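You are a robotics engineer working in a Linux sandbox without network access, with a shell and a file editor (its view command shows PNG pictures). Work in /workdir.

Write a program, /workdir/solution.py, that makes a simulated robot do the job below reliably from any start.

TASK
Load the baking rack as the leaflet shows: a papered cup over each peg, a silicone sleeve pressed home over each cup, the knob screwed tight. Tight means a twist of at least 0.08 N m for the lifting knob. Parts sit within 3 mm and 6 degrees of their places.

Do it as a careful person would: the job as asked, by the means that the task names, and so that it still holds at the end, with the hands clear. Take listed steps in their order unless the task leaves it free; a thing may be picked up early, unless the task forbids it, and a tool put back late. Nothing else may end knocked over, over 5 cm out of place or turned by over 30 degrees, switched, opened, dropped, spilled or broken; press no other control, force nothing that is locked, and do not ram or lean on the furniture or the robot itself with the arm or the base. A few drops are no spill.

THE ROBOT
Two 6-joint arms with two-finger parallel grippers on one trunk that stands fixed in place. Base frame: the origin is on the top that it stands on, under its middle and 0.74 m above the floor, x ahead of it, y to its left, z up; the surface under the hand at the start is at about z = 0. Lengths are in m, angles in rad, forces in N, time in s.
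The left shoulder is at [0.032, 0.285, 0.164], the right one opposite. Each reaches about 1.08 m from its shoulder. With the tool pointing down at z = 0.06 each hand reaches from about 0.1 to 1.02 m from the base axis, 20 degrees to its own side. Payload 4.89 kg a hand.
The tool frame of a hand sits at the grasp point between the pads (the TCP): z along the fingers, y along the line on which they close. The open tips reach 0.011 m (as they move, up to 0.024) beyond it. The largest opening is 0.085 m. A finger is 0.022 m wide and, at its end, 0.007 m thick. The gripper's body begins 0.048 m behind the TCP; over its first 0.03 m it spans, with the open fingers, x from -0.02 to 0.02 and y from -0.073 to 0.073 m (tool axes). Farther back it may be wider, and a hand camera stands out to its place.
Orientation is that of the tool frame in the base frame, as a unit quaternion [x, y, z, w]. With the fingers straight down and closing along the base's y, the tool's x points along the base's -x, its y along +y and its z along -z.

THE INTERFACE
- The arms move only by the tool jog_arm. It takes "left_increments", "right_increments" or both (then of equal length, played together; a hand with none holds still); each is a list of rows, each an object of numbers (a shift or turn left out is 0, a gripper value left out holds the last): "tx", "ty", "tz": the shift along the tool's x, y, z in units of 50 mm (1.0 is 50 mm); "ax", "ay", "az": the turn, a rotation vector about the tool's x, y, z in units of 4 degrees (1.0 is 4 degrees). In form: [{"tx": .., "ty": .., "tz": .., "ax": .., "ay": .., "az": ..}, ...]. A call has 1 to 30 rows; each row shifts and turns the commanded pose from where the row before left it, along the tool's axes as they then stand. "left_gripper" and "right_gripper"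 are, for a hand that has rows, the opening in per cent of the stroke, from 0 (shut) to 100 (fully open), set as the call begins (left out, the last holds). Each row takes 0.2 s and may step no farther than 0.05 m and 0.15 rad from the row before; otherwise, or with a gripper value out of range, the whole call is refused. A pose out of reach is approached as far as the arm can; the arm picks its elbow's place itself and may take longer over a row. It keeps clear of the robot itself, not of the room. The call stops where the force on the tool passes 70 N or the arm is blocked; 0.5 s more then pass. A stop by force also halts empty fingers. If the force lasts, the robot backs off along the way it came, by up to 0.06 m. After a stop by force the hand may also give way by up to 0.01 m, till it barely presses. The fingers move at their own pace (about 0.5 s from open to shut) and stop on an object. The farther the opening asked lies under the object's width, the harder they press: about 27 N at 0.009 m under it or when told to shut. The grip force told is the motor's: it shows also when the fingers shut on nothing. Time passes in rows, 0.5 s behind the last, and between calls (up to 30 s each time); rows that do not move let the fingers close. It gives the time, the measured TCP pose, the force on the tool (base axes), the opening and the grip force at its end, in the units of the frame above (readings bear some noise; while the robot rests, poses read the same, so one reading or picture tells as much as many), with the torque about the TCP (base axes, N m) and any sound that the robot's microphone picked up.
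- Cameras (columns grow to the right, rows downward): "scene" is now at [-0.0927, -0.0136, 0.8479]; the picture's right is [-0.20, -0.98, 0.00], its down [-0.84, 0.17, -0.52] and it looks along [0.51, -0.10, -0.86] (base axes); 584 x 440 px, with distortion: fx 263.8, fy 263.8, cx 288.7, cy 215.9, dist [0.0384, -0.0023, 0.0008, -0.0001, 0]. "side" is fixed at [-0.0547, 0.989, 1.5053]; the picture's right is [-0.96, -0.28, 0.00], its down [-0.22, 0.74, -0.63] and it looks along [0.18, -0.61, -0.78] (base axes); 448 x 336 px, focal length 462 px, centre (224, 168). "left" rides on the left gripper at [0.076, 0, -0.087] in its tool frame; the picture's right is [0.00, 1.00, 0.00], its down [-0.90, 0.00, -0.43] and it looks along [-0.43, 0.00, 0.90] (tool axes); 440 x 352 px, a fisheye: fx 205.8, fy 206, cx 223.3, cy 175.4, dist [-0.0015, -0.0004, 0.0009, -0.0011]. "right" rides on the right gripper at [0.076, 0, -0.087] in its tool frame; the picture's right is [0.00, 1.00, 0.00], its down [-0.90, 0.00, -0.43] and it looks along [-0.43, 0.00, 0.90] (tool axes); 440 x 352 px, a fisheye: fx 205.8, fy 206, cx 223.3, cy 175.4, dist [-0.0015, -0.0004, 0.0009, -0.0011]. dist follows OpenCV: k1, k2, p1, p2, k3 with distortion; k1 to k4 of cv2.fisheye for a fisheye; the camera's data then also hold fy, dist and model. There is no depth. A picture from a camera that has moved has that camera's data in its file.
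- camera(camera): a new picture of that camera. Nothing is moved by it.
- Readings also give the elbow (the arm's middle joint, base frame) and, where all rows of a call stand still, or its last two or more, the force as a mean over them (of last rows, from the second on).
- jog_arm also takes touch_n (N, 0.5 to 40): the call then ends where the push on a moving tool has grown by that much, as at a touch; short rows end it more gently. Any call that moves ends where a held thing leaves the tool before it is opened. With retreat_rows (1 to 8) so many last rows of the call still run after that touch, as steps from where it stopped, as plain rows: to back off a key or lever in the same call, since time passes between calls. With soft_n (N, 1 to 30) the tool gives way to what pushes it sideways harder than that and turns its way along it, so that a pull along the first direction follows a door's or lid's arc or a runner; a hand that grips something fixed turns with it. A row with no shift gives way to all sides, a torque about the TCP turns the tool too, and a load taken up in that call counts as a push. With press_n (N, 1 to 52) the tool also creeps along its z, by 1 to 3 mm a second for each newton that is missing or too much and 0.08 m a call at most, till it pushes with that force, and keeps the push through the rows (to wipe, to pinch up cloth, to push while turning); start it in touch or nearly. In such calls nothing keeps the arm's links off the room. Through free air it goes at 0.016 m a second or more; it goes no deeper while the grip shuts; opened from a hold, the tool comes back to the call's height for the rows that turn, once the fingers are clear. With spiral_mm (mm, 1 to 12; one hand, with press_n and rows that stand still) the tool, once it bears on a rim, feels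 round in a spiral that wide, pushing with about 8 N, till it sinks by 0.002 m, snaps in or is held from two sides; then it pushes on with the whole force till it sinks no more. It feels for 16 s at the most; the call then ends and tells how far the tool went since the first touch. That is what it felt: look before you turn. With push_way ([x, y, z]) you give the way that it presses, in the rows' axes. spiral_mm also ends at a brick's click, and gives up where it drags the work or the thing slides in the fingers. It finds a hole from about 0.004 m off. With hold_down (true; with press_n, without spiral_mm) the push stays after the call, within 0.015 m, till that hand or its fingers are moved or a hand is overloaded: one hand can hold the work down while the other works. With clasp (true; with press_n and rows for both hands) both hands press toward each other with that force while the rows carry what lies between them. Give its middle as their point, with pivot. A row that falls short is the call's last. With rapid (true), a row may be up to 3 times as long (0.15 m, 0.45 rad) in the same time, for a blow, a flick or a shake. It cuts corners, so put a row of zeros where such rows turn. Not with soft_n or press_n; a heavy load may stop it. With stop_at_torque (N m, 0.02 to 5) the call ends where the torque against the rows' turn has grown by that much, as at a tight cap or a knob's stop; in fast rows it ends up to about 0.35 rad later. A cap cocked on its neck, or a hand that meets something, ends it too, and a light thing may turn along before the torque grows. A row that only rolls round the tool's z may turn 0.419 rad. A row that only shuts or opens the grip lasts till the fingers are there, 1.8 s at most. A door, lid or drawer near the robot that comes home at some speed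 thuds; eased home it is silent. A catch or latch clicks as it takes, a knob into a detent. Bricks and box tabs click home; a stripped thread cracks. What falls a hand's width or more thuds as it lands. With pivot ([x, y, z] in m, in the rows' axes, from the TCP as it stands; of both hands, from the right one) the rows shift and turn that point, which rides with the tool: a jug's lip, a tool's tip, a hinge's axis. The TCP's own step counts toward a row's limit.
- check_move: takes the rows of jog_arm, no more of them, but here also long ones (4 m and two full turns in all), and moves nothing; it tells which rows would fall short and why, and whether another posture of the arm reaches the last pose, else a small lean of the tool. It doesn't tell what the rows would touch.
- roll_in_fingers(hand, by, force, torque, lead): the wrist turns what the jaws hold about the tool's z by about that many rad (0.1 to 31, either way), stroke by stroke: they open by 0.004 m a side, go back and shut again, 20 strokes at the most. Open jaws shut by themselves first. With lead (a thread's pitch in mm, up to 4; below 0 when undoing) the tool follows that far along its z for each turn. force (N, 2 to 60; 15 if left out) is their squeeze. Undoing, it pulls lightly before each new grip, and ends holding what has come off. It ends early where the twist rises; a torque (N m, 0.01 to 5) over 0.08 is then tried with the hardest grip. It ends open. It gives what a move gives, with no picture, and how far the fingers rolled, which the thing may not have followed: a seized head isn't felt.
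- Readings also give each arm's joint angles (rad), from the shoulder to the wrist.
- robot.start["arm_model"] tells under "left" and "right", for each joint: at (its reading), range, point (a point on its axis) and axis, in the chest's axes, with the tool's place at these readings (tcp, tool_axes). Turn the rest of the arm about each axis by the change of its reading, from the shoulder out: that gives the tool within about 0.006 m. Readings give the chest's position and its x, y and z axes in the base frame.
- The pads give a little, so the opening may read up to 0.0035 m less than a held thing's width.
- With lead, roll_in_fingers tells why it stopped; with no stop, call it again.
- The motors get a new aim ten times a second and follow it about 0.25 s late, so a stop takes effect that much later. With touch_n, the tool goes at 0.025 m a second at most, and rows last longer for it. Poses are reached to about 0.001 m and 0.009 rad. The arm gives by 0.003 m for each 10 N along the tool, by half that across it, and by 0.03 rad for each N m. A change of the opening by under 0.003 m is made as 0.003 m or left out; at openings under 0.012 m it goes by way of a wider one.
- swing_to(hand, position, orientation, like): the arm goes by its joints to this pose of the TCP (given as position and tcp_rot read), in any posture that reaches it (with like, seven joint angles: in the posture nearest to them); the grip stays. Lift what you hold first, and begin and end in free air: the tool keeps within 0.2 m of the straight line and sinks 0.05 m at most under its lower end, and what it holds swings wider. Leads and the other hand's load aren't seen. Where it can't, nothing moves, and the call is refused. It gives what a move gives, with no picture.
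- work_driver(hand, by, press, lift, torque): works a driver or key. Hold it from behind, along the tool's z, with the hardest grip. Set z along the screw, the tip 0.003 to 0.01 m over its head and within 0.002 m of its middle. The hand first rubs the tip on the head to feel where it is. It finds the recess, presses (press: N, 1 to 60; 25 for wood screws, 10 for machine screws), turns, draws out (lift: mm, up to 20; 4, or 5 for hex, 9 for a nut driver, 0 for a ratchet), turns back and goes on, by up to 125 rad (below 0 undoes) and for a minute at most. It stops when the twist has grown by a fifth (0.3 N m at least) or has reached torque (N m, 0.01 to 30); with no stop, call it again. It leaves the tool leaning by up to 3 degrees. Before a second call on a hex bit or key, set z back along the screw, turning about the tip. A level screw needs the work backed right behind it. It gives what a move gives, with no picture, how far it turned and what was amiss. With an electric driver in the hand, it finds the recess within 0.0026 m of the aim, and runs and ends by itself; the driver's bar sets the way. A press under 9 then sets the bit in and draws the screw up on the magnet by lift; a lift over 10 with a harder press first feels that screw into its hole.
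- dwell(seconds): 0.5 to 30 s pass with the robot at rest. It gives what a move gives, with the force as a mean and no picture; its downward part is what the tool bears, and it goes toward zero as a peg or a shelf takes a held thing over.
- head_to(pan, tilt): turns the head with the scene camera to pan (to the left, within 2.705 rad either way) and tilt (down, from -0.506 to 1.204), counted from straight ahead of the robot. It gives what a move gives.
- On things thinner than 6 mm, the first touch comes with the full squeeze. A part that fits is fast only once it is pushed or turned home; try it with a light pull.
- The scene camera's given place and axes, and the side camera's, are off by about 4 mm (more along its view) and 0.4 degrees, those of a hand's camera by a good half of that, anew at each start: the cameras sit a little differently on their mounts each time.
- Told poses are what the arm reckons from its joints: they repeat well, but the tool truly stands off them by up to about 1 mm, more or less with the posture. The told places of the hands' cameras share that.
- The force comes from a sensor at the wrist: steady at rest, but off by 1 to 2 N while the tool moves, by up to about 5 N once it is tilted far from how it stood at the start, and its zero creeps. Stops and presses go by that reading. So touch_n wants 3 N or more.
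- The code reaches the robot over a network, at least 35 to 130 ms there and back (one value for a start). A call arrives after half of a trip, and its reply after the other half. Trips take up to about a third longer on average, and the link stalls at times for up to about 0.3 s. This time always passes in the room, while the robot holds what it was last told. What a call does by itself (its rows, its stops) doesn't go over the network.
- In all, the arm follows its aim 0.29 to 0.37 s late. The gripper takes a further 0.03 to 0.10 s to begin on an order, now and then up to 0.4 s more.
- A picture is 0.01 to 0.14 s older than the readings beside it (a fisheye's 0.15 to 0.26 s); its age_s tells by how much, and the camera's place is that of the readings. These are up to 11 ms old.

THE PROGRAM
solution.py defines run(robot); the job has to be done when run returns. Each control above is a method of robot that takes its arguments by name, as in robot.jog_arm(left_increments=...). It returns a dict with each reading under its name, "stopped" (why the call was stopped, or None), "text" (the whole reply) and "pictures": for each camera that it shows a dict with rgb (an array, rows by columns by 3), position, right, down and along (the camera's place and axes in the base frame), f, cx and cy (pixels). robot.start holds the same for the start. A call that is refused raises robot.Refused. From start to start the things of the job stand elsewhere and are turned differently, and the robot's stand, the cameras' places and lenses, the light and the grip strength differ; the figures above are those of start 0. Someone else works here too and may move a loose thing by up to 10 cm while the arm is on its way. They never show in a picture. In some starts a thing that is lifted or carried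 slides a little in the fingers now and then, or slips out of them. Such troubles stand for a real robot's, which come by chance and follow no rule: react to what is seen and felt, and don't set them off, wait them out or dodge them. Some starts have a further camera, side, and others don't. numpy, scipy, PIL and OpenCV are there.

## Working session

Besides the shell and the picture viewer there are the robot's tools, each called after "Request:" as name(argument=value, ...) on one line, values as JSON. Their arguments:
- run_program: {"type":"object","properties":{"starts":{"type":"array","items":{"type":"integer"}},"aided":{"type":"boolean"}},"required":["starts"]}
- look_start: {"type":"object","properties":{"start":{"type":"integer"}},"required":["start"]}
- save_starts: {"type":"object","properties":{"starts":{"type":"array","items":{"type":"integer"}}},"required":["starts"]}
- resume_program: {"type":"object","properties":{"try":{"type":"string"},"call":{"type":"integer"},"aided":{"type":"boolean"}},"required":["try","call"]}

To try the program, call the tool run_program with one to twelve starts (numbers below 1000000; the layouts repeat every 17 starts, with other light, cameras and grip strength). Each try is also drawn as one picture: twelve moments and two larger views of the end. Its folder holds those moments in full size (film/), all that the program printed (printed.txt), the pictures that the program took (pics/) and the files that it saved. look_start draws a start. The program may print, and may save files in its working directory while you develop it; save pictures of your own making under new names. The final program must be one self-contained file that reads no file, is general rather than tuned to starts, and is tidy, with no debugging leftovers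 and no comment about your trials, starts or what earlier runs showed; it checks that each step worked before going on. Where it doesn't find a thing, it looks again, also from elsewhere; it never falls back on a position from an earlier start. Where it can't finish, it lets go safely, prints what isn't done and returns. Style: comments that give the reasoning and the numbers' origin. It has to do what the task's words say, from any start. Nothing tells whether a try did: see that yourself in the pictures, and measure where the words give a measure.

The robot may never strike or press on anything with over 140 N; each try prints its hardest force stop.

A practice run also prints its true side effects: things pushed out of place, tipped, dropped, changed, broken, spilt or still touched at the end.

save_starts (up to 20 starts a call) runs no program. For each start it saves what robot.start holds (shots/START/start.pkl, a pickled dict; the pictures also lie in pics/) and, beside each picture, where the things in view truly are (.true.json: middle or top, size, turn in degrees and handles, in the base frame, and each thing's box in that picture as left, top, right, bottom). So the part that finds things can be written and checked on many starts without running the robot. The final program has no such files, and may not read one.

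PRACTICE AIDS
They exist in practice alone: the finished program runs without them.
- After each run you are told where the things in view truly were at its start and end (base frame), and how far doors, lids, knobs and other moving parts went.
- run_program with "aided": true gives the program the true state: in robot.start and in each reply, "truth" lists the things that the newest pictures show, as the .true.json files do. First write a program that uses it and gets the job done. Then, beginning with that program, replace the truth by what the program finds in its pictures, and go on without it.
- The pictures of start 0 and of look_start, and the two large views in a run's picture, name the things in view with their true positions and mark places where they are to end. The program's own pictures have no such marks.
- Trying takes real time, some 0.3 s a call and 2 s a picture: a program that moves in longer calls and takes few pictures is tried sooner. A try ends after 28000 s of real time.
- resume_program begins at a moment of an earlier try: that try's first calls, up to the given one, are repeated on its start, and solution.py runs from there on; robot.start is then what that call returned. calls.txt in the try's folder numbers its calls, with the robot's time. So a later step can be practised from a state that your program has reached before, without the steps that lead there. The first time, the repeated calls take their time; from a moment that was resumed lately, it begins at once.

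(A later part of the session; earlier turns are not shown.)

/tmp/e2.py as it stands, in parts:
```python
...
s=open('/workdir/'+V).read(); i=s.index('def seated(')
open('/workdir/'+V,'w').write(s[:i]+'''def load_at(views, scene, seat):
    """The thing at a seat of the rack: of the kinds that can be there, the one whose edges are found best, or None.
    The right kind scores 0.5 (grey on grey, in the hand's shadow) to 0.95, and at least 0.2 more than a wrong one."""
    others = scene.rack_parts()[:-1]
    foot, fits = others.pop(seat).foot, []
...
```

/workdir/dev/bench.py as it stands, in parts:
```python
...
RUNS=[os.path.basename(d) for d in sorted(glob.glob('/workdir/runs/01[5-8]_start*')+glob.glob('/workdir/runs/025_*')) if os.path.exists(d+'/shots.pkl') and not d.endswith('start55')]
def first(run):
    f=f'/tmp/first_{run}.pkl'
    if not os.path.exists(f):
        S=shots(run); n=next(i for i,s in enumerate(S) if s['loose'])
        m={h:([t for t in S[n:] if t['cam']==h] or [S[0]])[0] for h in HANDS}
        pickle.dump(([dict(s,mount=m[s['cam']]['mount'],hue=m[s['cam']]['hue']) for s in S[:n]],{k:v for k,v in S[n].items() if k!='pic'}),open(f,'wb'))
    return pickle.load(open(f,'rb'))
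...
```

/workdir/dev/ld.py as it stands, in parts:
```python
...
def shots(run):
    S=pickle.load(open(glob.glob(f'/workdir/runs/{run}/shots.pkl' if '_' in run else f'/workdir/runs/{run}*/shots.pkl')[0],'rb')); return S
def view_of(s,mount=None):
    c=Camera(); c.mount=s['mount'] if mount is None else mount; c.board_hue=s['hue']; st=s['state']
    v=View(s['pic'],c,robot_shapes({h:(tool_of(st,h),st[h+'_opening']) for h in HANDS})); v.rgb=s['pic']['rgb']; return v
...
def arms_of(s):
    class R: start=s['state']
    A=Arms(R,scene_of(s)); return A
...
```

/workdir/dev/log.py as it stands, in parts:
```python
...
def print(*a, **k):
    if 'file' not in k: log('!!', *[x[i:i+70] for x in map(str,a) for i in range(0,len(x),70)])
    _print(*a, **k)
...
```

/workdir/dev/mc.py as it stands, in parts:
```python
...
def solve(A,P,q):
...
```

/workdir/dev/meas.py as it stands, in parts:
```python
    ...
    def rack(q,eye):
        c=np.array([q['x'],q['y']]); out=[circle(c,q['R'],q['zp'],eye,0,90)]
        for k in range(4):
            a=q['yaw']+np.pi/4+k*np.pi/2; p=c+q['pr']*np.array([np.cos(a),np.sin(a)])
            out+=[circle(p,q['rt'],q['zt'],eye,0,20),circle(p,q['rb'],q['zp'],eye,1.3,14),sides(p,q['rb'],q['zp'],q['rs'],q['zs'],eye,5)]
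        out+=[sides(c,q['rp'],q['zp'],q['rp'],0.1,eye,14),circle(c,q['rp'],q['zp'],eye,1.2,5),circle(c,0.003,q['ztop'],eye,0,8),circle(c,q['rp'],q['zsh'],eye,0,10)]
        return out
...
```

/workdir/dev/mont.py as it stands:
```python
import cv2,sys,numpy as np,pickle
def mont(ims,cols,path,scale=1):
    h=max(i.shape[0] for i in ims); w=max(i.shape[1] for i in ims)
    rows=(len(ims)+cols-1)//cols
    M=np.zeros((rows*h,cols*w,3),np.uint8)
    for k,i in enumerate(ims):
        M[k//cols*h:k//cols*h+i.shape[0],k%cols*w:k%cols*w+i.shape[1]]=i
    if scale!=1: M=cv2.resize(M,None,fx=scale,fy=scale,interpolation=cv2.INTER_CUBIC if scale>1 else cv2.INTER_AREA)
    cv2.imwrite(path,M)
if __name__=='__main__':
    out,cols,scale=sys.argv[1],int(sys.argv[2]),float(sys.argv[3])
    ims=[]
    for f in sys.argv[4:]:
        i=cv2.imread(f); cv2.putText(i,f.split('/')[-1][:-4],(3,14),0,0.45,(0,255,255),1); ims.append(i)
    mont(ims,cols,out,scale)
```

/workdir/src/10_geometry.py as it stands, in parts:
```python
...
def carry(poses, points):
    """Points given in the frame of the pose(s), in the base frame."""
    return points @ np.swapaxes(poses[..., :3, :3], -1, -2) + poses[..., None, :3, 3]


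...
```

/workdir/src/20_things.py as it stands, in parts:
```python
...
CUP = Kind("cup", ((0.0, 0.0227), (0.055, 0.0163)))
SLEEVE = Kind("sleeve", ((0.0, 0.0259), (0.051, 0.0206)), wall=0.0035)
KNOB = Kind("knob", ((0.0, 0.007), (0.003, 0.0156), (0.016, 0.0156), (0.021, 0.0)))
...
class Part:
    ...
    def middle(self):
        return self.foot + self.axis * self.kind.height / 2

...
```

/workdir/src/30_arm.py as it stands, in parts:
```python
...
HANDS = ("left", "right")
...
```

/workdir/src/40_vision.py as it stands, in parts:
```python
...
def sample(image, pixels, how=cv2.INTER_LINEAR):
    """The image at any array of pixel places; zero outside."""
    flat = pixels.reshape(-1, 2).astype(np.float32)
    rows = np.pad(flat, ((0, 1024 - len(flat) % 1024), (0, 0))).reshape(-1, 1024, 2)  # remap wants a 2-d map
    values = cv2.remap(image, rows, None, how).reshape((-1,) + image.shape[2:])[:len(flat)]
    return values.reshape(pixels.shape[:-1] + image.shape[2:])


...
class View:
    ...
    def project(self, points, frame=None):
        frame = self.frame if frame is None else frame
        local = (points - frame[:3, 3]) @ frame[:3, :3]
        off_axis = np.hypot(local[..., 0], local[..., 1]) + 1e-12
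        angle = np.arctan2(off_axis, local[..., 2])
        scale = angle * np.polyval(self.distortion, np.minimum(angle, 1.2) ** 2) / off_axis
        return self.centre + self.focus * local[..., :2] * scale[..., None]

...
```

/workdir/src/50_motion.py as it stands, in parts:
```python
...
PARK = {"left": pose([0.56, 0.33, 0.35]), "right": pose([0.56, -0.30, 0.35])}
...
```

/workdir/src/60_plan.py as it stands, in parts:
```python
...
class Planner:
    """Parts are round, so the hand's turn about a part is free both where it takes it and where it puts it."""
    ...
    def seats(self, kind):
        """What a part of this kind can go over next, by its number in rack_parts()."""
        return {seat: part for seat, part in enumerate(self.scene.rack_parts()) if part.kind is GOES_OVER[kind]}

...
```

```bash
cd /workdir && cat src/60_plan.py dev/log.py dev/sub.py dev/ld.py dev/bench.py; ls runs | tail -50
```

```text
# ------------------------------------------------------------------ choosing how to take a part

@dataclass(eq=False)
class Grip:
    kind: Kind
    tool: np.ndarray  # the tool's pose in the part's frame
    width: float  # about what the opening reads when it holds
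    opening: float  # to come in and go out with
    fits: bool  # whether the part can go on the rack in this grip

    @property
    def held(self):
        return Part(self.kind, np.zeros(3), UP).moved(np.linalg.inv(self.tool))

    @property
    def pitch(self):
        return angle_between(self.tool[:3, 2], -UP)

    @property
    def rest_tilt(self):
        """The least tilt at which the part can be set down from this grip: upright, on its side or upside down."""
        return next(tilt for tilt in (0.0, ON_SIDE[self.kind], np.pi) if self.pitch - tilt < MOST_LEAN)


def round_grips(kind, height, width, opening, depths, fitting):
    """Grips round a part: for each pitch (degrees from its top) the fingertips go that deep
    past the point of its axis at this height. Those up to the fitting pitch will do for the rack."""
    return [Grip(kind, backed(pose(height * UP, turn(Y, np.radians(side * pitch)) @ DOWN), fingertip(width) - depth), width, opening, pitch <= fitting)
            for pitch, depth in depths for side in ((1, -1) if pitch % 180 else (1,))]


def wall_grip(side):
    """One finger in the sleeve, the pads parallel to its wall and 14 mm down it."""
    tips = pose([0, side * 0.0191, SLEEVE.height - 0.014], turn(X, side * np.radians(5.6)) @ DOWN)
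    return Grip(SLEEVE, backed(tips, fingertip(0.006)), 0.006, 0.028, True)


# The best come first. A sleeve squashes when gripped round, so it is only put upright that way. The
# knob goes on its thread only straight from standing flat, and is gripped so that the pads' corners clear the ground.
CONE_DEPTHS = [(pitch, 0.007) for pitch in (0, 15, 30, 45, 55, 75, 96, 115, 135, 155, 180)]
GRIPS = {
    CUP: round_grips(CUP, 0.032, 0.039, 0.062, CONE_DEPTHS, 55),
    SLEEVE: [wall_grip(1), wall_grip(-1)] + round_grips(SLEEVE, 0.030, 0.022, 0.070, CONE_DEPTHS, -1),
    KNOB: round_grips(KNOB, 0.0095, 0.032, 0.050, [(0, 0.005), (0, 0.002), (15, 0.003), (30, 0.002), (45, 0), (90, 0.005), (110, 0.005), (70, 0.005), (135, 0.001), (160, 0.003), (180, 0.004)], 0),
}
SLEEVE_PRESS = round_grips(SLEEVE, 0.035, 0.044, 0.060, [(0, 0.0)], 0)[0]  # with a cup inside, a sleeve does not squash
KNOB_TURN = round_grips(KNOB, 0.0095, 0.032, 0.046, [(0, 0.008)], 0)[0]  # for the knob on its post
ON_SIDE = {CUP: np.radians(96.5), SLEEVE: np.radians(96), KNOB: np.radians(90)}  # a lying part's tilt
MOST_LEAN = np.radians(56)  # of the tool; lower down, the gripper's body meets the ground
STAND_OFF = 0.075  # from the last look to the grip, along the tool
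TURNS = flat_frame(0.0, 0.0, np.radians(np.arange(0, 360, 15)))
VIEW_AXES = np.concatenate([TURNS[::2, :3, :3] @ turn(axis, lean) @ DOWN for axis, lean in
                            [(Y, 0.0), *itertools.product((X, Y), (-0.7, -0.35, 0.35, 0.7))]])


@dataclass(eq=False)
class Plan:
    hand: str
    grip: Grip
    pick: np.ndarray  # the tool's poses
    place: np.ndarray
    seat: int | None  # which of rack_parts() the part goes over; None for a spot on the board


def aligned(tool, held, goal):
    """The tool's pose, turned as little as can be from this one, that puts the held part at the goal."""
    axis = tool[:3, :3] @ held.axis
    axes = turn(unit(np.cross(axis, goal.axis)), angle_between(axis, goal.axis)) @ tool[:3, :3]
    return pose(goal.foot - axes @ held.foot, axes)


class Planner:
    """Parts are round, so the hand's turn about a part is free both where it takes it and where it puts it."""

    def __init__(self, arms, scene):
        self.arms, self.scene = arms, scene
        self.need = 0.004  # clearance asked for

    def ranked(self, hand, poses, stages, but):
        """The poses whose stages, each (poses, opening), are all clear, with their costs, the cheapest first.
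        Cheap is: upright, jaws level, with room to spare, and near the arm's present posture."""
        lean = angle_between(poses[:, :3, 2], -UP)
        room = np.where(lean < MOST_LEAN, 1.0, -1.0)
        for stage, opening in stages:
            left = room > self.need
            if left.any():
                room[left] = np.minimum(room[left], self.arms.clearance(hand, stage[left], opening, but, other_at=PARK[OTHER[hand]]))
        travel = np.abs(joints_for(hand, poses)[0] - joints_for(hand, self.arms.tool(hand))[0]).sum(1)
        cost = 0.5 * lean + np.abs(poses[:, 2, 1]) + 0.1 * travel - 40 * np.minimum(room, 0.025)
        return [(cost[k], poses[k]) for k in np.argsort(cost) if room[k] > self.need]

    def picks(self, hand, part, grip):
        level = unit(np.cross(UP, part.axis)) if abs(part.axis[2]) < 0.9999 else Y
        poses = pose(part.foot, np.c_[np.cross(level, part.axis), level, part.axis]) @ TURNS @ grip.tool
        stages = [(backed(poses, k * STAND_OFF / 3), grip.opening) for k in range(4)]
        return self.ranked(hand, poses, stages + [(poses, grip.width), (shifted(poses, 0.04 * UP), grip.width)], part)

    def places(self, hand, grip, goal, rise):
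        """Ways to put the part at the goal, coming down from this much higher, turned about the upright as suits."""
        middle = pose(goal.middle, np.eye(3))
        poses = middle @ TURNS @ np.linalg.inv(middle) @ aligned(pose(np.zeros(3)), grip.held, goal)
        stages = [(shifted(poses, k * rise / 2 * UP), grip.width) for k in range(3)]
        return self.ranked(hand, poses, stages + [(backed(poses, k * STAND_OFF / 2), grip.opening) for k in range(3)], goal)

    def seats(self, kind):
        """What a part of this kind can go over next, by its number in rack_parts()."""
        return {seat: part for seat, part in enumerate(self.scene.rack_parts()) if part.kind is GOES_OVER[kind]}

    def to_rack(self, hand, grip, part):
        ways = []
        for seat, under in self.seats(part.kind).items():
            far = np.linalg.norm(under.foot - part.foot)
            ways += [(cost + 5 * far, place, seat) for cost, place in self.places(hand, grip, Part(part.kind, under.foot, UP), under.kind.height + 0.02)[:1]]
        return min(ways, key=lambda way: way[0], default=None)

    def free_spots(self, near):
        """A few roomy spots on the board, well apart, those near this part and the rack first."""
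        x, y = np.meshgrid(np.arange(-0.08, 0.081, 0.02), np.arange(-0.28, 0.281, 0.02))
        spots = carry(self.scene.board, np.c_[x.ravel(), y.ravel(), np.full(x.size, 0.02)])
        room = self.scene.thing_distance(spots, near)
        cost = np.linalg.norm(spots - near.middle, axis=1) + np.linalg.norm(spots - self.scene.rack[:3, 3], axis=1) - 6 * np.minimum(room, 0.07)
        chosen = []
        for k in np.argsort(cost):
            if room[k] > 0.04 and all(np.linalg.norm(spots[k] - spot) > 0.05 for spot in chosen):
                chosen.append(spots[k])
        return chosen[:8]

    def to_board(self, hand, grip, part, any_spot=False):
        """A way to set the part down such that a better grip is to be had there."""
        tilt = grip.rest_tilt
        axis = np.array([np.copysign(np.sin(tilt), (DOWN @ grip.held.axis)[0]), 0.0, np.cos(tilt)])
        better = [g for g in GRIPS[part.kind] if (g.rest_tilt < tilt and tilt - g.pitch < np.radians(52) if tilt else g.fits and g.pitch < 0.2)]
        loose, self.scene.loose = self.scene.loose, [other for other in self.scene.loose if other is not part]
        try:
            for spot in self.free_spots(part):
                goal = Part.about(part.kind, self.scene.resting(part.kind, axis, spot), axis)
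                for cost, place in self.places(hand, grip, goal, 0.04)[:None if 0 < tilt < np.pi else 1]:
                    if any_spot or any(self.picks(hand, grip.held.moved(place), g) for g in better):
                        return cost, place, None
        finally:
            self.scene.loose = loose
        return None

    def plan(self, part):
        """Straight to the rack if that can be done, else to the board, as near upright as can be."""
        grips = GRIPS[part.kind]
        choices = [(grip, True) for grip in grips if grip.fits and not (part.kind is KNOB and part.tilt > 1e-3)]
        choices += [(grip, False) for grip in grips]
        for self.need in (0.004, 0.0, -0.004):  # the last uses up the model's padding; the hand feels its way in
            # Grips that are about as good, and serve the same end, are weighed against each other.
            for _, group in itertools.groupby(choices, lambda choice: (choice[0].fits, choice[0].pitch > 0.6, choice[0].rest_tilt, choice[1])):
                plans = []
                for (grip, direct), hand in itertools.product(group, HANDS):
                    for cost, pick in self.picks(hand, part, grip)[:1]:
                        way = self.to_rack(hand, grip, part) if direct else self.to_board(hand, grip, part)
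                        cost += 2 * np.linalg.norm(SHOULDER * MIRROR[hand] - part.middle) + 0.15 * grips.index(grip)
                        plans += [(cost + way[0], Plan(hand, grip, pick, *way[1:]))] if way else []
                if plans:
                    return min(plans, key=lambda plan: plan[0])[1]
        return None

    def sweep(self, hand, at):
        """The longest clear clockwise roll of the wrist with the tool at this place on the knob: its first pose and its angle."""
        step = 0.1
        rolls = np.arange(-2.8, 2.81, step) - MIRROR[hand][1] * joints_for(hand, at)[0][5]
        poses = at @ flat_frame(0.0, 0.0, rolls)
        clear = self.arms.clearance(hand, poses, KNOB_TURN.opening, self.scene.rack_parts()[POST_SEAT], other_at=PARK[OTHER[hand]]) > 0.002
        runs = [list(run) for free, run in itertools.groupby(range(len(poses)), clear.__getitem__) if free]
        longest = max(runs, key=len, default=[])
        if len(longest) < 15:
            raise Trouble(f"the {hand} hand has no room to turn the knob")
        return poses[longest[0]], step * (len(longest) - 1)

    def viewpoint(self, hand, target, opening, unlike):
        """A pose from which the hand camera sees the target closely, and from another side than these poses do; or None."""
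        poses = np.concatenate([backed(pose(target, VIEW_AXES), distance) for distance in (0.10, 0.15, 0.21)])
        sight = unit(carry(poses, HAND_CAMERA[None])[:, 0] - target)
        apart = np.min([angle_between(sight, unit(carry(other, HAND_CAMERA[None])[0] - target)) for other in unlike], axis=0)
        room = self.arms.clearance(hand, poses, opening, other_at=PARK[OTHER[hand]])
        travel = np.abs(joints_for(hand, poses)[0] - joints_for(hand, unlike[-1])[0]).sum(1)
        far, lean = np.linalg.norm(poses[:, :3, 3] - target, axis=1), angle_between(poses[:, :3, 2], -UP)
        cost = np.where(room > 0.008, 0.2 * travel + 4 * far + lean**2 - 4 * np.minimum(apart, 0.6), np.inf)
        return poses[cost.argmin()] if cost.min() < np.inf else None


# ---- development only
import pickle, time
_J = {}
def _fmt(a):
    if isinstance(a, Part): return f"<{a.kind.name} {np.round(a.middle*1000).astype(int).tolist()} {np.degrees(a.tilt):.0f}d>"
    if isinstance(a, (list, tuple)): return "[" + " ".join(map(_fmt, a)) + "]"
    if isinstance(a, np.ndarray): return "[" + " ".join(f"{v:.4g}" for v in np.round(a.ravel(), 4)) + "]"
    if isinstance(a, (float, np.floating)): return f"{round(float(a),4):.4g}"
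    return str(a)[:70]
def log(*a):
    j = _J.get('job')
    with open('log.txt', 'a') as f: print(f"{j.arms.state['time']:.0f}s c{_J['calls']} p{len(_J['shots'])}", *map(_fmt, a), file=f)
class _Spy:
    def __init__(s, r): s._r = r
    def __getattr__(s, n):
        v = getattr(s._r, n)
        if not callable(v) or n == 'Refused': return v
        def f(**k):
            _J['calls'] += 1; r = v(**k)
            if n == 'camera':
                j = _J['job']; sc = j.scene; h = k['camera']
                _J['shots'].append(dict(cam=h, pic=r['pictures'][h], truth=r.get('truth'), state={a: b for a, b in j.arms.state.items() if a not in ('pictures', 'text', 'truth', 'arm_model')},
                    mount=j.cameras[h].mount, hue=j.cameras[h].board_hue, board=sc.board, leaflet=sc.leaflet, rack=sc.rack, on_peg=[x.name for x in sc.loads[:4]], on_post=sc.loads[4].name, home=list(j.home), calls=_J['calls'],
                    loose=[(p.kind.name, p.foot, p.axis) for p in sc.loose], held=j.arms.held[h] and (j.arms.held[h].kind.name, j.arms.held[h].foot, j.arms.held[h].axis)))
                _J['truth'] = r.get('truth')
            return r
        return f
def truths(job, hand):
    if job.robot.start.get('truth') is None: return ''
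    T = job.robot.camera(camera=hand).get('truth') or []
    return [f"{t['name'][-4:]}{np.round(np.array(t['centre'])*1000).astype(int).tolist()}y{t['yaw']:.0f}t{t['tilt']}" for t in T if t['name'].endswith(('rack', 'knob'))]
_run, _init, _print = run, Job.__init__, print
def _init2(s, robot): _init(s, robot); _J['job'] = s
Job.__init__ = _init2
def print(*a, **k):
    if 'file' not in k: log('!!', *[x[i:i+70] for x in map(str,a) for i in range(0,len(x),70)])
    _print(*a, **k)
def run(robot):
    _J.update(calls=0, shots=[])
    try: _run(_Spy(robot))
    finally: pickle.dump(_J['shots'], open('shots.pkl', 'wb'))
def sub(f,a,b):
    f='/workdir/'+f; s=open(f).read(); assert s.count(a)==1,(f,a[:60],s.count(a)); open(f,'w').write(s.replace(a,b))
def between(f,a,b,new):
    f='/workdir/'+f; s=open(f).read(); i=s.index(a); j=s.index(b,i+1); open(f,'w').write(s[:i]+new+s[j:])
J,P,M,V,T,F,L='src/70_job.py','src/60_plan.py','src/50_motion.py','src/40_vision.py','src/20_things.py','src/45_parts.py','dev/log.py'
exec(open('/workdir/dev/ds.py').read()); exec(open('src/50_motion.py').read()+open('src/60_plan.py').read())
KINDS={k.name:k for k in (CUP,SLEEVE,KNOB,PEG,STUD)}
def shots(run):
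    S=pickle.load(open(glob.glob(f'/workdir/runs/{run}/shots.pkl' if '_' in run else f'/workdir/runs/{run}*/shots.pkl')[0],'rb')); return S
def view_of(s,mount=None):
    c=Camera(); c.mount=s['mount'] if mount is None else mount; c.board_hue=s['hue']; st=s['state']
    v=View(s['pic'],c,robot_shapes({h:(tool_of(st,h),st[h+'_opening']) for h in HANDS})); v.rgb=s['pic']['rgb']; return v
def scene_of(s):
    sc=Scene(); sc.board,sc.leaflet,sc.rack=s['board'],s['leaflet'],s['rack']; sc.loads=[KINDS[k] for k in s['on_peg']+[s['on_post']]]
    sc.loose=[Part(KINDS[k],f,a) for k,f,a in s['loose']]; return sc
def arms_of(s):
    class R: start=s['state']
    A=Arms(R,scene_of(s)); return A
def held_of(s): return Part(KINDS[s['held'][0]],*s['held'][1:]).moved(tool_of(s['state'],s['cam']))
def truth_near(s,p):
    c=[t for t in s['truth'] or [] if t['name'].endswith(p.kind.name)]
    return min(c,key=lambda t:np.linalg.norm(t['centre']-p.middle)) if c else None
exec(open('/workdir/dev/ld.py').read())
import multiprocessing as mp, os
cv2.setNumThreads(1)
RUNS=[os.path.basename(d) for d in sorted(glob.glob('/workdir/runs/01[5-8]_start*')+glob.glob('/workdir/runs/025_*')) if os.path.exists(d+'/shots.pkl') and not d.endswith('start55')]
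def first(run):
    f=f'/tmp/first_{run}.pkl'
    if not os.path.exists(f):
        S=shots(run); n=next(i for i,s in enumerate(S) if s['loose'])
        m={h:([t for t in S[n:] if t['cam']==h] or [S[0]])[0] for h in HANDS}
        pickle.dump(([dict(s,mount=m[s['cam']]['mount'],hue=m[s['cam']]['hue']) for s in S[:n]],{k:v for k,v in S[n].items() if k!='pic'}),open(f,'wb'))
    return pickle.load(open(f,'rb'))
def truth_of(S):
    T={}
    for s in S:
        for t in s['truth']:
            k=t['name'].split()[-1]
            if k in KINDS: T[k,tuple(np.round(t['centre'],2))]=t
    out=[]
    for (k,_),t in T.items():
        if all(np.linalg.norm(np.array(t['centre'])-o[1])>.01 for o in out): out.append((k,np.array(t['centre'])))
    return out
def one(run):
    S,n=first(run); sc=scene_of(n); sc.loose=[]; vs=[view_of(s) for s in S]; T=truth_of(S); t0=time.time()
    C=[]
    for kind,count in ((CUP,4),(SLEEVE,4),(KNOB,1)):
        si=Sighting(vs,sc,kind); C+=[si.best_at(sp) for sp in si.spots(count+4)]
    true=[];ph=[]
    for k,c in T:
        near=[(s,np.linalg.norm(p.middle-c)) for p,s in C if p.kind.name==k and np.linalg.norm(p.middle-c)<.015]
        true.append((*max(near,default=(0,1)),k,run,c[:2].round(2).tolist()))
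    ph=[(s,p.kind.name,run,p.middle[:2].round(2).tolist()) for p,s in C if all(np.linalg.norm(p.middle-c)>.03 for k,c in T)]
    return true,ph,time.time()-t0
if __name__=='__main__':
    R=mp.Pool(2).map(one,RUNS); true=sum((r[0] for r in R),[]); ph=sum((r[1] for r in R),[])
    print(len(RUNS),'runs',np.mean([r[2] for r in R]),'s; err mm pct50/90/99',np.percentile([t[1]*1000 for t in true],[50,90,99]))
    for t in sorted(true)[:10]: print(' low %.2f err %.1f'%(t[0],t[1]*1000),*t[2:])
    for t in sorted(ph)[::-1][:6]: print(' phantom %.2f'%t[0],*t[1:])
014_start30
014_start31
014_start9
015_start27
015_start28
015_start33
015_start34
015_start35
015_start36
015_start37
015_start38
015_start40
015_start43
015_start47
015_start49
016_start53
016_start54
016_start57
016_start60
016_start63
016_start64
016_start65
016_start66
016_start67
016_start68
016_start69
016_start72
017_start6
018_start51
018_start55
018_start56
018_start57
018_start58
018_start59
018_start61
018_start62
018_start65
018_start68
018_start74
018_start85
025_start235
025_start247
025_start261
025_start263
025_start264
025_start267
025_start275
025_start283
025_start290
025_start307
```

```bash
cd /workdir && cat dev/ds.py; ls runs/018_start55 runs/018_start55/pics | head -40; python - <<'E'
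exec(open('/workdir/dev/ld.py').read())
S=shots('018_start55'); print(len(S),[s['cam'][0] for s in S[:20]])
ims=[s['pic']['rgb'] for s in S[:6]]
cv2.imwrite('v/b55.png',np.vstack([np.hstack(ims[:3]),np.hstack(ims[3:6])])[...,::-1])
E
```

```text
import sys,pickle,glob,time
sys.path.insert(0,'/workdir/dev')
from mont import mont
exec(''.join(open(f).read() for f in sorted(glob.glob('/workdir/src/[0-4]*.py'))))
def log(*a): pass
np.set_printoptions(precision=4, suppress=True, linewidth=170)
def tool_of(st,h): return pose(st[h+'_position'],Rotation.from_quat(st[h+'_tcp_rot']).as_matrix())
def load(f):
    D=pickle.load(open(f,'rb')); cams={h:Camera() for h in HANDS}
    S=[s for s in D['shots'] if s['cam']!='scene']
    sv=[s for s in S if s['tag']=='survey']
    for s in [sv[2],sv[5]]+S:
        st=s['state']; s['view']=View(s['pic'],cams[s['cam']],robot_shapes({h:(tool_of(st,h),st[h+'_opening']) for h in HANDS}))
        s['view'].rgb=s['pic']['rgb']
    return S,D['truth'],cams
def xyz(F): return None if F is None else np.r_[F[:2,3],np.degrees(np.arctan2(F[1,0],F[0,0]))]
def draw(view,pts,s=4,pad=10,box=None):
    u=view.project(pts)
    lo,hi=(np.clip(u.min(0).astype(int)-pad,0,[430,340]),np.clip(u.max(0).astype(int)+pad,10,440)) if box is None else box
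    im=cv2.resize(view.rgb[lo[1]:hi[1],lo[0]:hi[0],::-1],None,fx=s,fy=s,interpolation=cv2.INTER_CUBIC)
    for q in (u-lo+.5)*s-.5: cv2.circle(im,(int(round(q[0])),int(round(q[1]))),1,(0,0,255),-1)
    return im
FILES=sorted(glob.glob('/workdir/runs/00[89]_*/shots.pkl'))
runs/018_start55:
calls.txt
film
film.png
log.txt
pics
printed.txt
shots.pkl
solution.py

runs/018_start55/pics:
000_left.json
000_left.png
000_right.json
000_right.png
000_scene.json
000_scene.png
000_side.json
000_side.png
006_left.json
006_left.png
009_left.json
009_left.png
013_left.json
013_left.png
017_left.json
017_left.png
023_left.json
023_left.png
027_left.json
027_left.png
031_left.json
031_left.png
035_left.json
035_left.png
041_left.json
041_left.png
045_left.json
045_left.png
049_left.json
80 ['l', 'l', 'l', 'l', 'l', 'l', 'l', 'l', 'l', 'l', 'l', 'l', 'l', 'l', 'l', 'l', 'l', 'l', 'l', 'l']
```

View /workdir/v/b55.png

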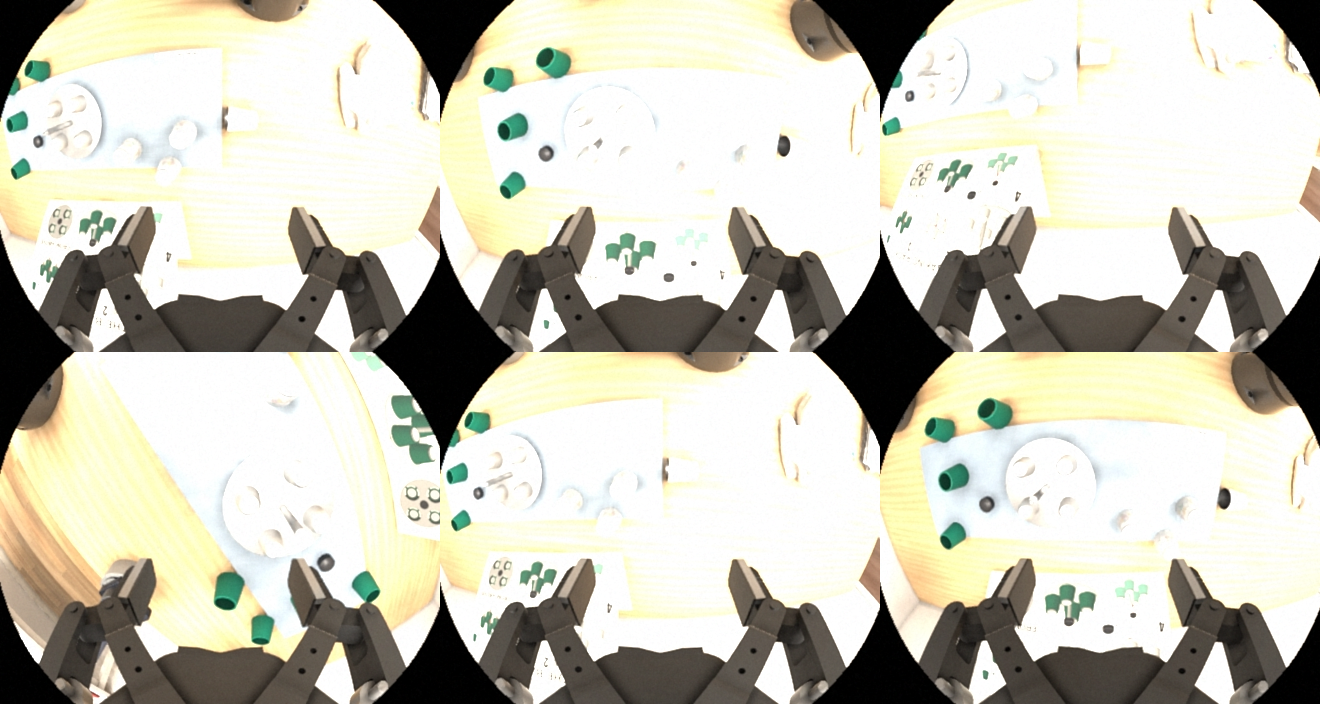

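```bash
cd /workdir && cat dev/mc.py; ls shots | head -5; ls runs | sed 's/.*start//' | sort -n | uniq | awk '{print $1%17}' | sort -n | uniq -c | tr '\n' ' '
```

```text
exec(open('/workdir/dev/ld.py').read())
import os
if not os.path.exists('v/scenes.pkl'):
    out=[]
    for d in sorted(glob.glob('runs/01[024]_*')):
        S=shots(os.path.basename(d)); s=dict(S[10]); s.pop('pic'); out.append((os.path.basename(d),s))
    pickle.dump(out,open('v/scenes.pkl','wb'))
SC=pickle.load(open('v/scenes.pkl','rb'))
def case(seed):
    rng=np.random.default_rng(seed); name,s=SC[rng.integers(len(SC))]; s=dict(s,state=dict(s['state']))
    for h in HANDS: s['state'].update({h+'_position':PARK[h][:3,3],h+'_tcp_rot':[0,1,0,0],h+'_opening':.085})
    A=arms_of(s); sc=A.scene; P=Planner(A,sc); p=sc.loose[rng.integers(len(sc.loose))]; kind=p.kind
    order=[CUP,SLEEVE,KNOB]; i=order.index(kind)
    same=[q for q in sc.loose if q.kind is kind and q is not p]; n=rng.integers(len(same)+1)
    sc.loose=[q for q in sc.loose if order.index(q.kind)>i]+same[:n]
    loads=[[PEG,CUP,SLEEVE][i]]*(n+1)+[[CUP,SLEEVE,SLEEVE][i]]*(3-n); sc.loads=[loads[k] for k in rng.permutation(4)]+[STUD]
    mode=rng.choice(['moved','side','inverted'],p=[.55,.35,.1])
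    for _ in range(200):
        a=rng.uniform(0,7); r=rng.uniform(.03,.1) if mode=='moved' else rng.uniform(0,.09)
        axis={'moved':p.axis if p.tilt>1.4 else UP,'side':ring(np.sin(ON_SIDE[kind]),np.cos(ON_SIDE[kind]),rng.uniform(0,7)),'inverted':-UP}[mode]
        q=Part.about(kind,sc.resting(kind,axis,p.middle+ring(r,0.,a)),axis); pts=q.rim_points(); g=sc.ground_height(pts)
        rb=min(ball_distance(pts,np.zeros(len(pts)),*b) for b in (A.balls('left'),A.balls('right'),STAND))
        if g.min()==g.max() and sc.thing_distance(pts).min()>.004 and rb>.01: break
    else: return None
    sc.loose.append(q); return name,mode,A,P,q
def setpose(A,h,t,o): A.state.update({h+'_position':t[:3,3],h+'_tcp_rot':Rotation.from_matrix(t[:3,:3]).as_quat(),h+'_opening':o})
def solve(A,P,q):
    sc=A.scene; hist=[]
    for step in range(6):
        pl=P.plan(q)
        if pl is None: return 'NOPLAN',hist
        h=pl.hand; hist.append(f"{h[0]}{np.degrees(pl.grip.pitch):.0f}"); before=backed(pl.pick,STAND_OFF); o=pl.grip.opening
        vp=P.viewpoint(h,q.middle,o,[before])
        for t in ([vp] if vp is not None else [])+[before]:
            if A.route(h,A.tool(h),t,max(o,A.opening(h))) is None: return 'NOROUTE-in',hist
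            setpose(A,h,t,o)
        sc.loose.remove(q); A.held[h]=pl.grip.held; setpose(A,h,shifted(pl.pick,.04*UP),pl.grip.width)
        rise=.04 if pl.seat is None else sc.loads[pl.seat].height+.02
        if A.route(h,A.tool(h),shifted(pl.place,rise*UP),pl.grip.width) is None: return 'NOROUTE-carry',hist
        A.held[h]=None; q=pl.grip.held.moved(pl.place); setpose(A,h,backed(pl.place,STAND_OFF),o)
        if q.tilt<1e-3: q.axis=UP
        if pl.seat is None: sc.loose.append(q)
        else: sc.loads[pl.seat]=q.kind
        if A.route(h,A.tool(h),PARK[h],.085) is None: return 'NOROUTE-out',hist
        setpose(A,h,PARK[h],.085)
        if pl.seat is not None: return 'ok',hist
    return 'LOOP',hist
if __name__=='__main__':
  import collections; C=collections.Counter()
  for seed in range(int(sys.argv[1]),int(sys.argv[2])):
    c=case(seed)
    if not c: continue
    name,mode,A,P,q=c; m=q.middle.copy(); ax=q.axis.copy(); r,hist=solve(A,P,q); C[str(mode),r]+=1
    if r!='ok': print(seed,name[4:],mode,q.kind.name,m[:2].round(3),ax.round(1),r,hist,'rack %.3f'%np.linalg.norm(m[:2]-A.scene.rack[:2,3]),flush=True)
  print(dict(C))
0
1
10
11
12
      5 0       5 1       4 2       5 3       4 4       2 5       6 6       3 7       3 8       5 9       2 10       4 11       3 12       4 13       3 14       3 15       3 16 
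```

```bash
cd /workdir && cat > dev/onehand.py <<'E'
exec(open('/workdir/dev/mc.py').read().split("if __name__")[0])
import multiprocessing as mp
seen={}
for d in sorted(glob.glob('runs/01[5-8]_*')+glob.glob('runs/025_*')):
    n=os.path.basename(d); k=int(n.split('start')[1])%17
    if k in seen or not os.path.exists(d+'/shots.pkl') or n.endswith('start55'): continue
    S=shots(n); s=dict(next(s for s in S if s['loose'])); s.pop('pic')
    if len(s['loose'])==9: seen[k]=(n,s)
def one(a):
    k,hand=a; n,s=seen[k]; s=dict(s,state=dict(s['state']))
    for h in HANDS: s['state'].update({h+'_position':PARK[h][:3,3],h+'_tcp_rot':[0,1,0,0],h+'_opening':.085})
    A=arms_of(s); sc=A.scene; P=Planner(A,sc); pk=P.picks
    P.picks=lambda h,p,g: pk(h,p,g) if h==hand else []
    out=[]
    for kind in (CUP,SLEEVE,KNOB):
        for q in sorted([p for p in sc.loose if p.kind is kind],key=lambda p:np.linalg.norm(p.middle-sc.rack[:3,3])+p.tilt):
            m=q.middle.copy(); r,h=solve(A,P,q)
            if r!='ok':
                out.append(f"{kind.name}{m[:2].round(2).tolist()}{r}")
                if q in sc.loose: sc.loose.remove(q)
                sc.loads[list(P.seats(kind))[0]]=kind
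    return k,hand,sc.rack[:2,3].round(2),out
for r in mp.Pool(2).imap(one,[(k,h) for k in sorted(seen) for h in HANDS]): print(*r,flush=True)
E
time OMP_NUM_THREADS=1 python dev/onehand.py
```

```text
0 left [ 0.31 -0.  ] []
0 right [ 0.31 -0.  ] []
1 left [0.31 0.05] []
1 right [0.31 0.05] []
2 left [0.31 0.  ] []
2 right [0.31 0.  ] []
3 left [0.26 0.1 ] []
3 right [0.26 0.1 ] ['cup[0.1, 0.27]NOPLAN']
4 left [0.31 0.  ] []
4 right [0.31 0.  ] []
5 left [ 0.31 -0.  ] []
5 right [ 0.31 -0.  ] []
6 left [ 0.26 -0.  ] ['sleeve[0.13, -0.23]NOPLAN']
6 right [ 0.26 -0.  ] ['cup[0.11, 0.19]NOPLAN']
7 left [ 0.31 -0.  ] []
7 right [ 0.31 -0.  ] []
8 left [0.26 0.1 ] []
8 right [0.26 0.1 ] []
9 left [0.31 0.  ] []
9 right [0.31 0.  ] []
10 left [0.31 0.05] []
10 right [0.31 0.05] []
11 left [ 0.26 -0.05] []
11 right [ 0.26 -0.05] ['sleeve[0.17, -0.32]LOOP']
12 left [0.31 0.1 ] []
12 right [0.31 0.1 ] []
13 left [0.31 0.1 ] []
13 right [0.31 0.1 ] []
14 left [0.31 0.  ] []
14 right [0.31 0.  ] []
15 left [ 0.31 -0.  ] []
15 right [ 0.31 -0.  ] []
16 left [0.31 0.1 ] []
16 right [0.31 0.1 ] []
real	1m25.589s
user	2m41.593s
sys	0m0.358s
```

```bash
cd /workdir && cat dev/expo.py; cat > dev/wash.py <<'E'
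exec(open('/workdir/dev/bench.py').read().split("if __name__")[0])
def washed(v,board):
    x,y=np.meshgrid(np.linspace(-.1,.1,12),np.linspace(-.3,.3,30)); px=v.project(carry(board,np.c_[x.ravel(),y.ravel(),0*x.ravel()+.011])); f=sample(v.free,px)>.99
    return sample(v.glare,px)[f].mean()
out=[]
for run in RUNS:
    S,n=first(run)
    for h in HANDS:
        vs=[view_of(s) for s in S if s['cam']==h]
        out.append((np.mean([washed(v,n['board']) for v in vs]),np.mean([v.glare[v.free>0].mean() for v in vs[:2]]),np.mean([(v.rgb.min(-1)>242)[v.free>0].mean() for v in vs[:2]]),run,h))
for o in sorted(out)[::-1][:10]: print('%.2f %.2f %.2f'%o[:3],*o[3:])
S=shots('018_start55'); b=first('018_start57')[1]['board']
vs=[view_of(s) for s in S[:2]]; print(np.mean([v.glare[v.free>0].mean() for v in vs[:2]]),np.mean([(v.rgb.min(-1)>242)[v.free>0].mean() for v in vs[:2]]))
E
time OMP_NUM_THREADS=1 python dev/wash.py
```

```text
import pickle,glob,numpy as np,os,cv2,sys
R=[]
for f in sorted(glob.glob('/workdir/shots/*/start.pkl'),key=lambda f:int(f.split('/')[-2])):
    n=int(f.split('/')[-2]); s=pickle.load(open(f,'rb'))
    for c in ('left','right'):
        im=s['pictures'][c]['rgb']; h,w=im.shape[:2]; m=im[h//8:h//2,w//4:3*w//4].astype(float)
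        g=im[...,1].astype(np.float32); hi=g-cv2.GaussianBlur(g,(0,0),1)
        R.append((n,c,np.median(m[...,1]),(m.max(-1)>=250).mean(),np.median(im[320:345,190:250,1]),1.48*np.median(np.abs(hi[h//8:h//2,w//4:3*w//4])),np.percentile(np.abs(hi[200:300,90:350]),99)/np.median(m[...,1]),np.log(np.median(m[...,0])/np.median(m[...,2])),s[c+'_position']))
print(len(R)//2,'starts')
for k,name in ((2,'median'),(3,'clipped'),(4,'gripper'),(5,'noise'),(6,'sharp'),(7,'hue')):
    S=sorted(R,key=lambda r:r[k]); f=lambda r:f"{r[0]}{r[1][0]}:{r[k]:.3g}"
    print(name,'low',*map(f,S[:5]),'| mid %.3g'%S[len(S)//2][k],'| high',*map(f,S[-9:]))
0.23 0.36 0.07 025_start264 right
0.18 0.48 0.10 025_start267 left
0.10 0.31 0.04 025_start247 right
0.09 0.15 0.03 018_start56 right
0.08 0.07 0.02 025_start235 right
0.07 0.08 0.04 025_start261 right
0.07 0.11 0.03 015_start38 right
0.07 0.11 0.02 016_start67 right
0.06 0.04 0.02 025_start275 right
0.06 0.07 0.02 018_start51 right
0.9321977 0.6018388768535856
real	0m15.373s
user	0m14.938s
sys	0m0.290s
```

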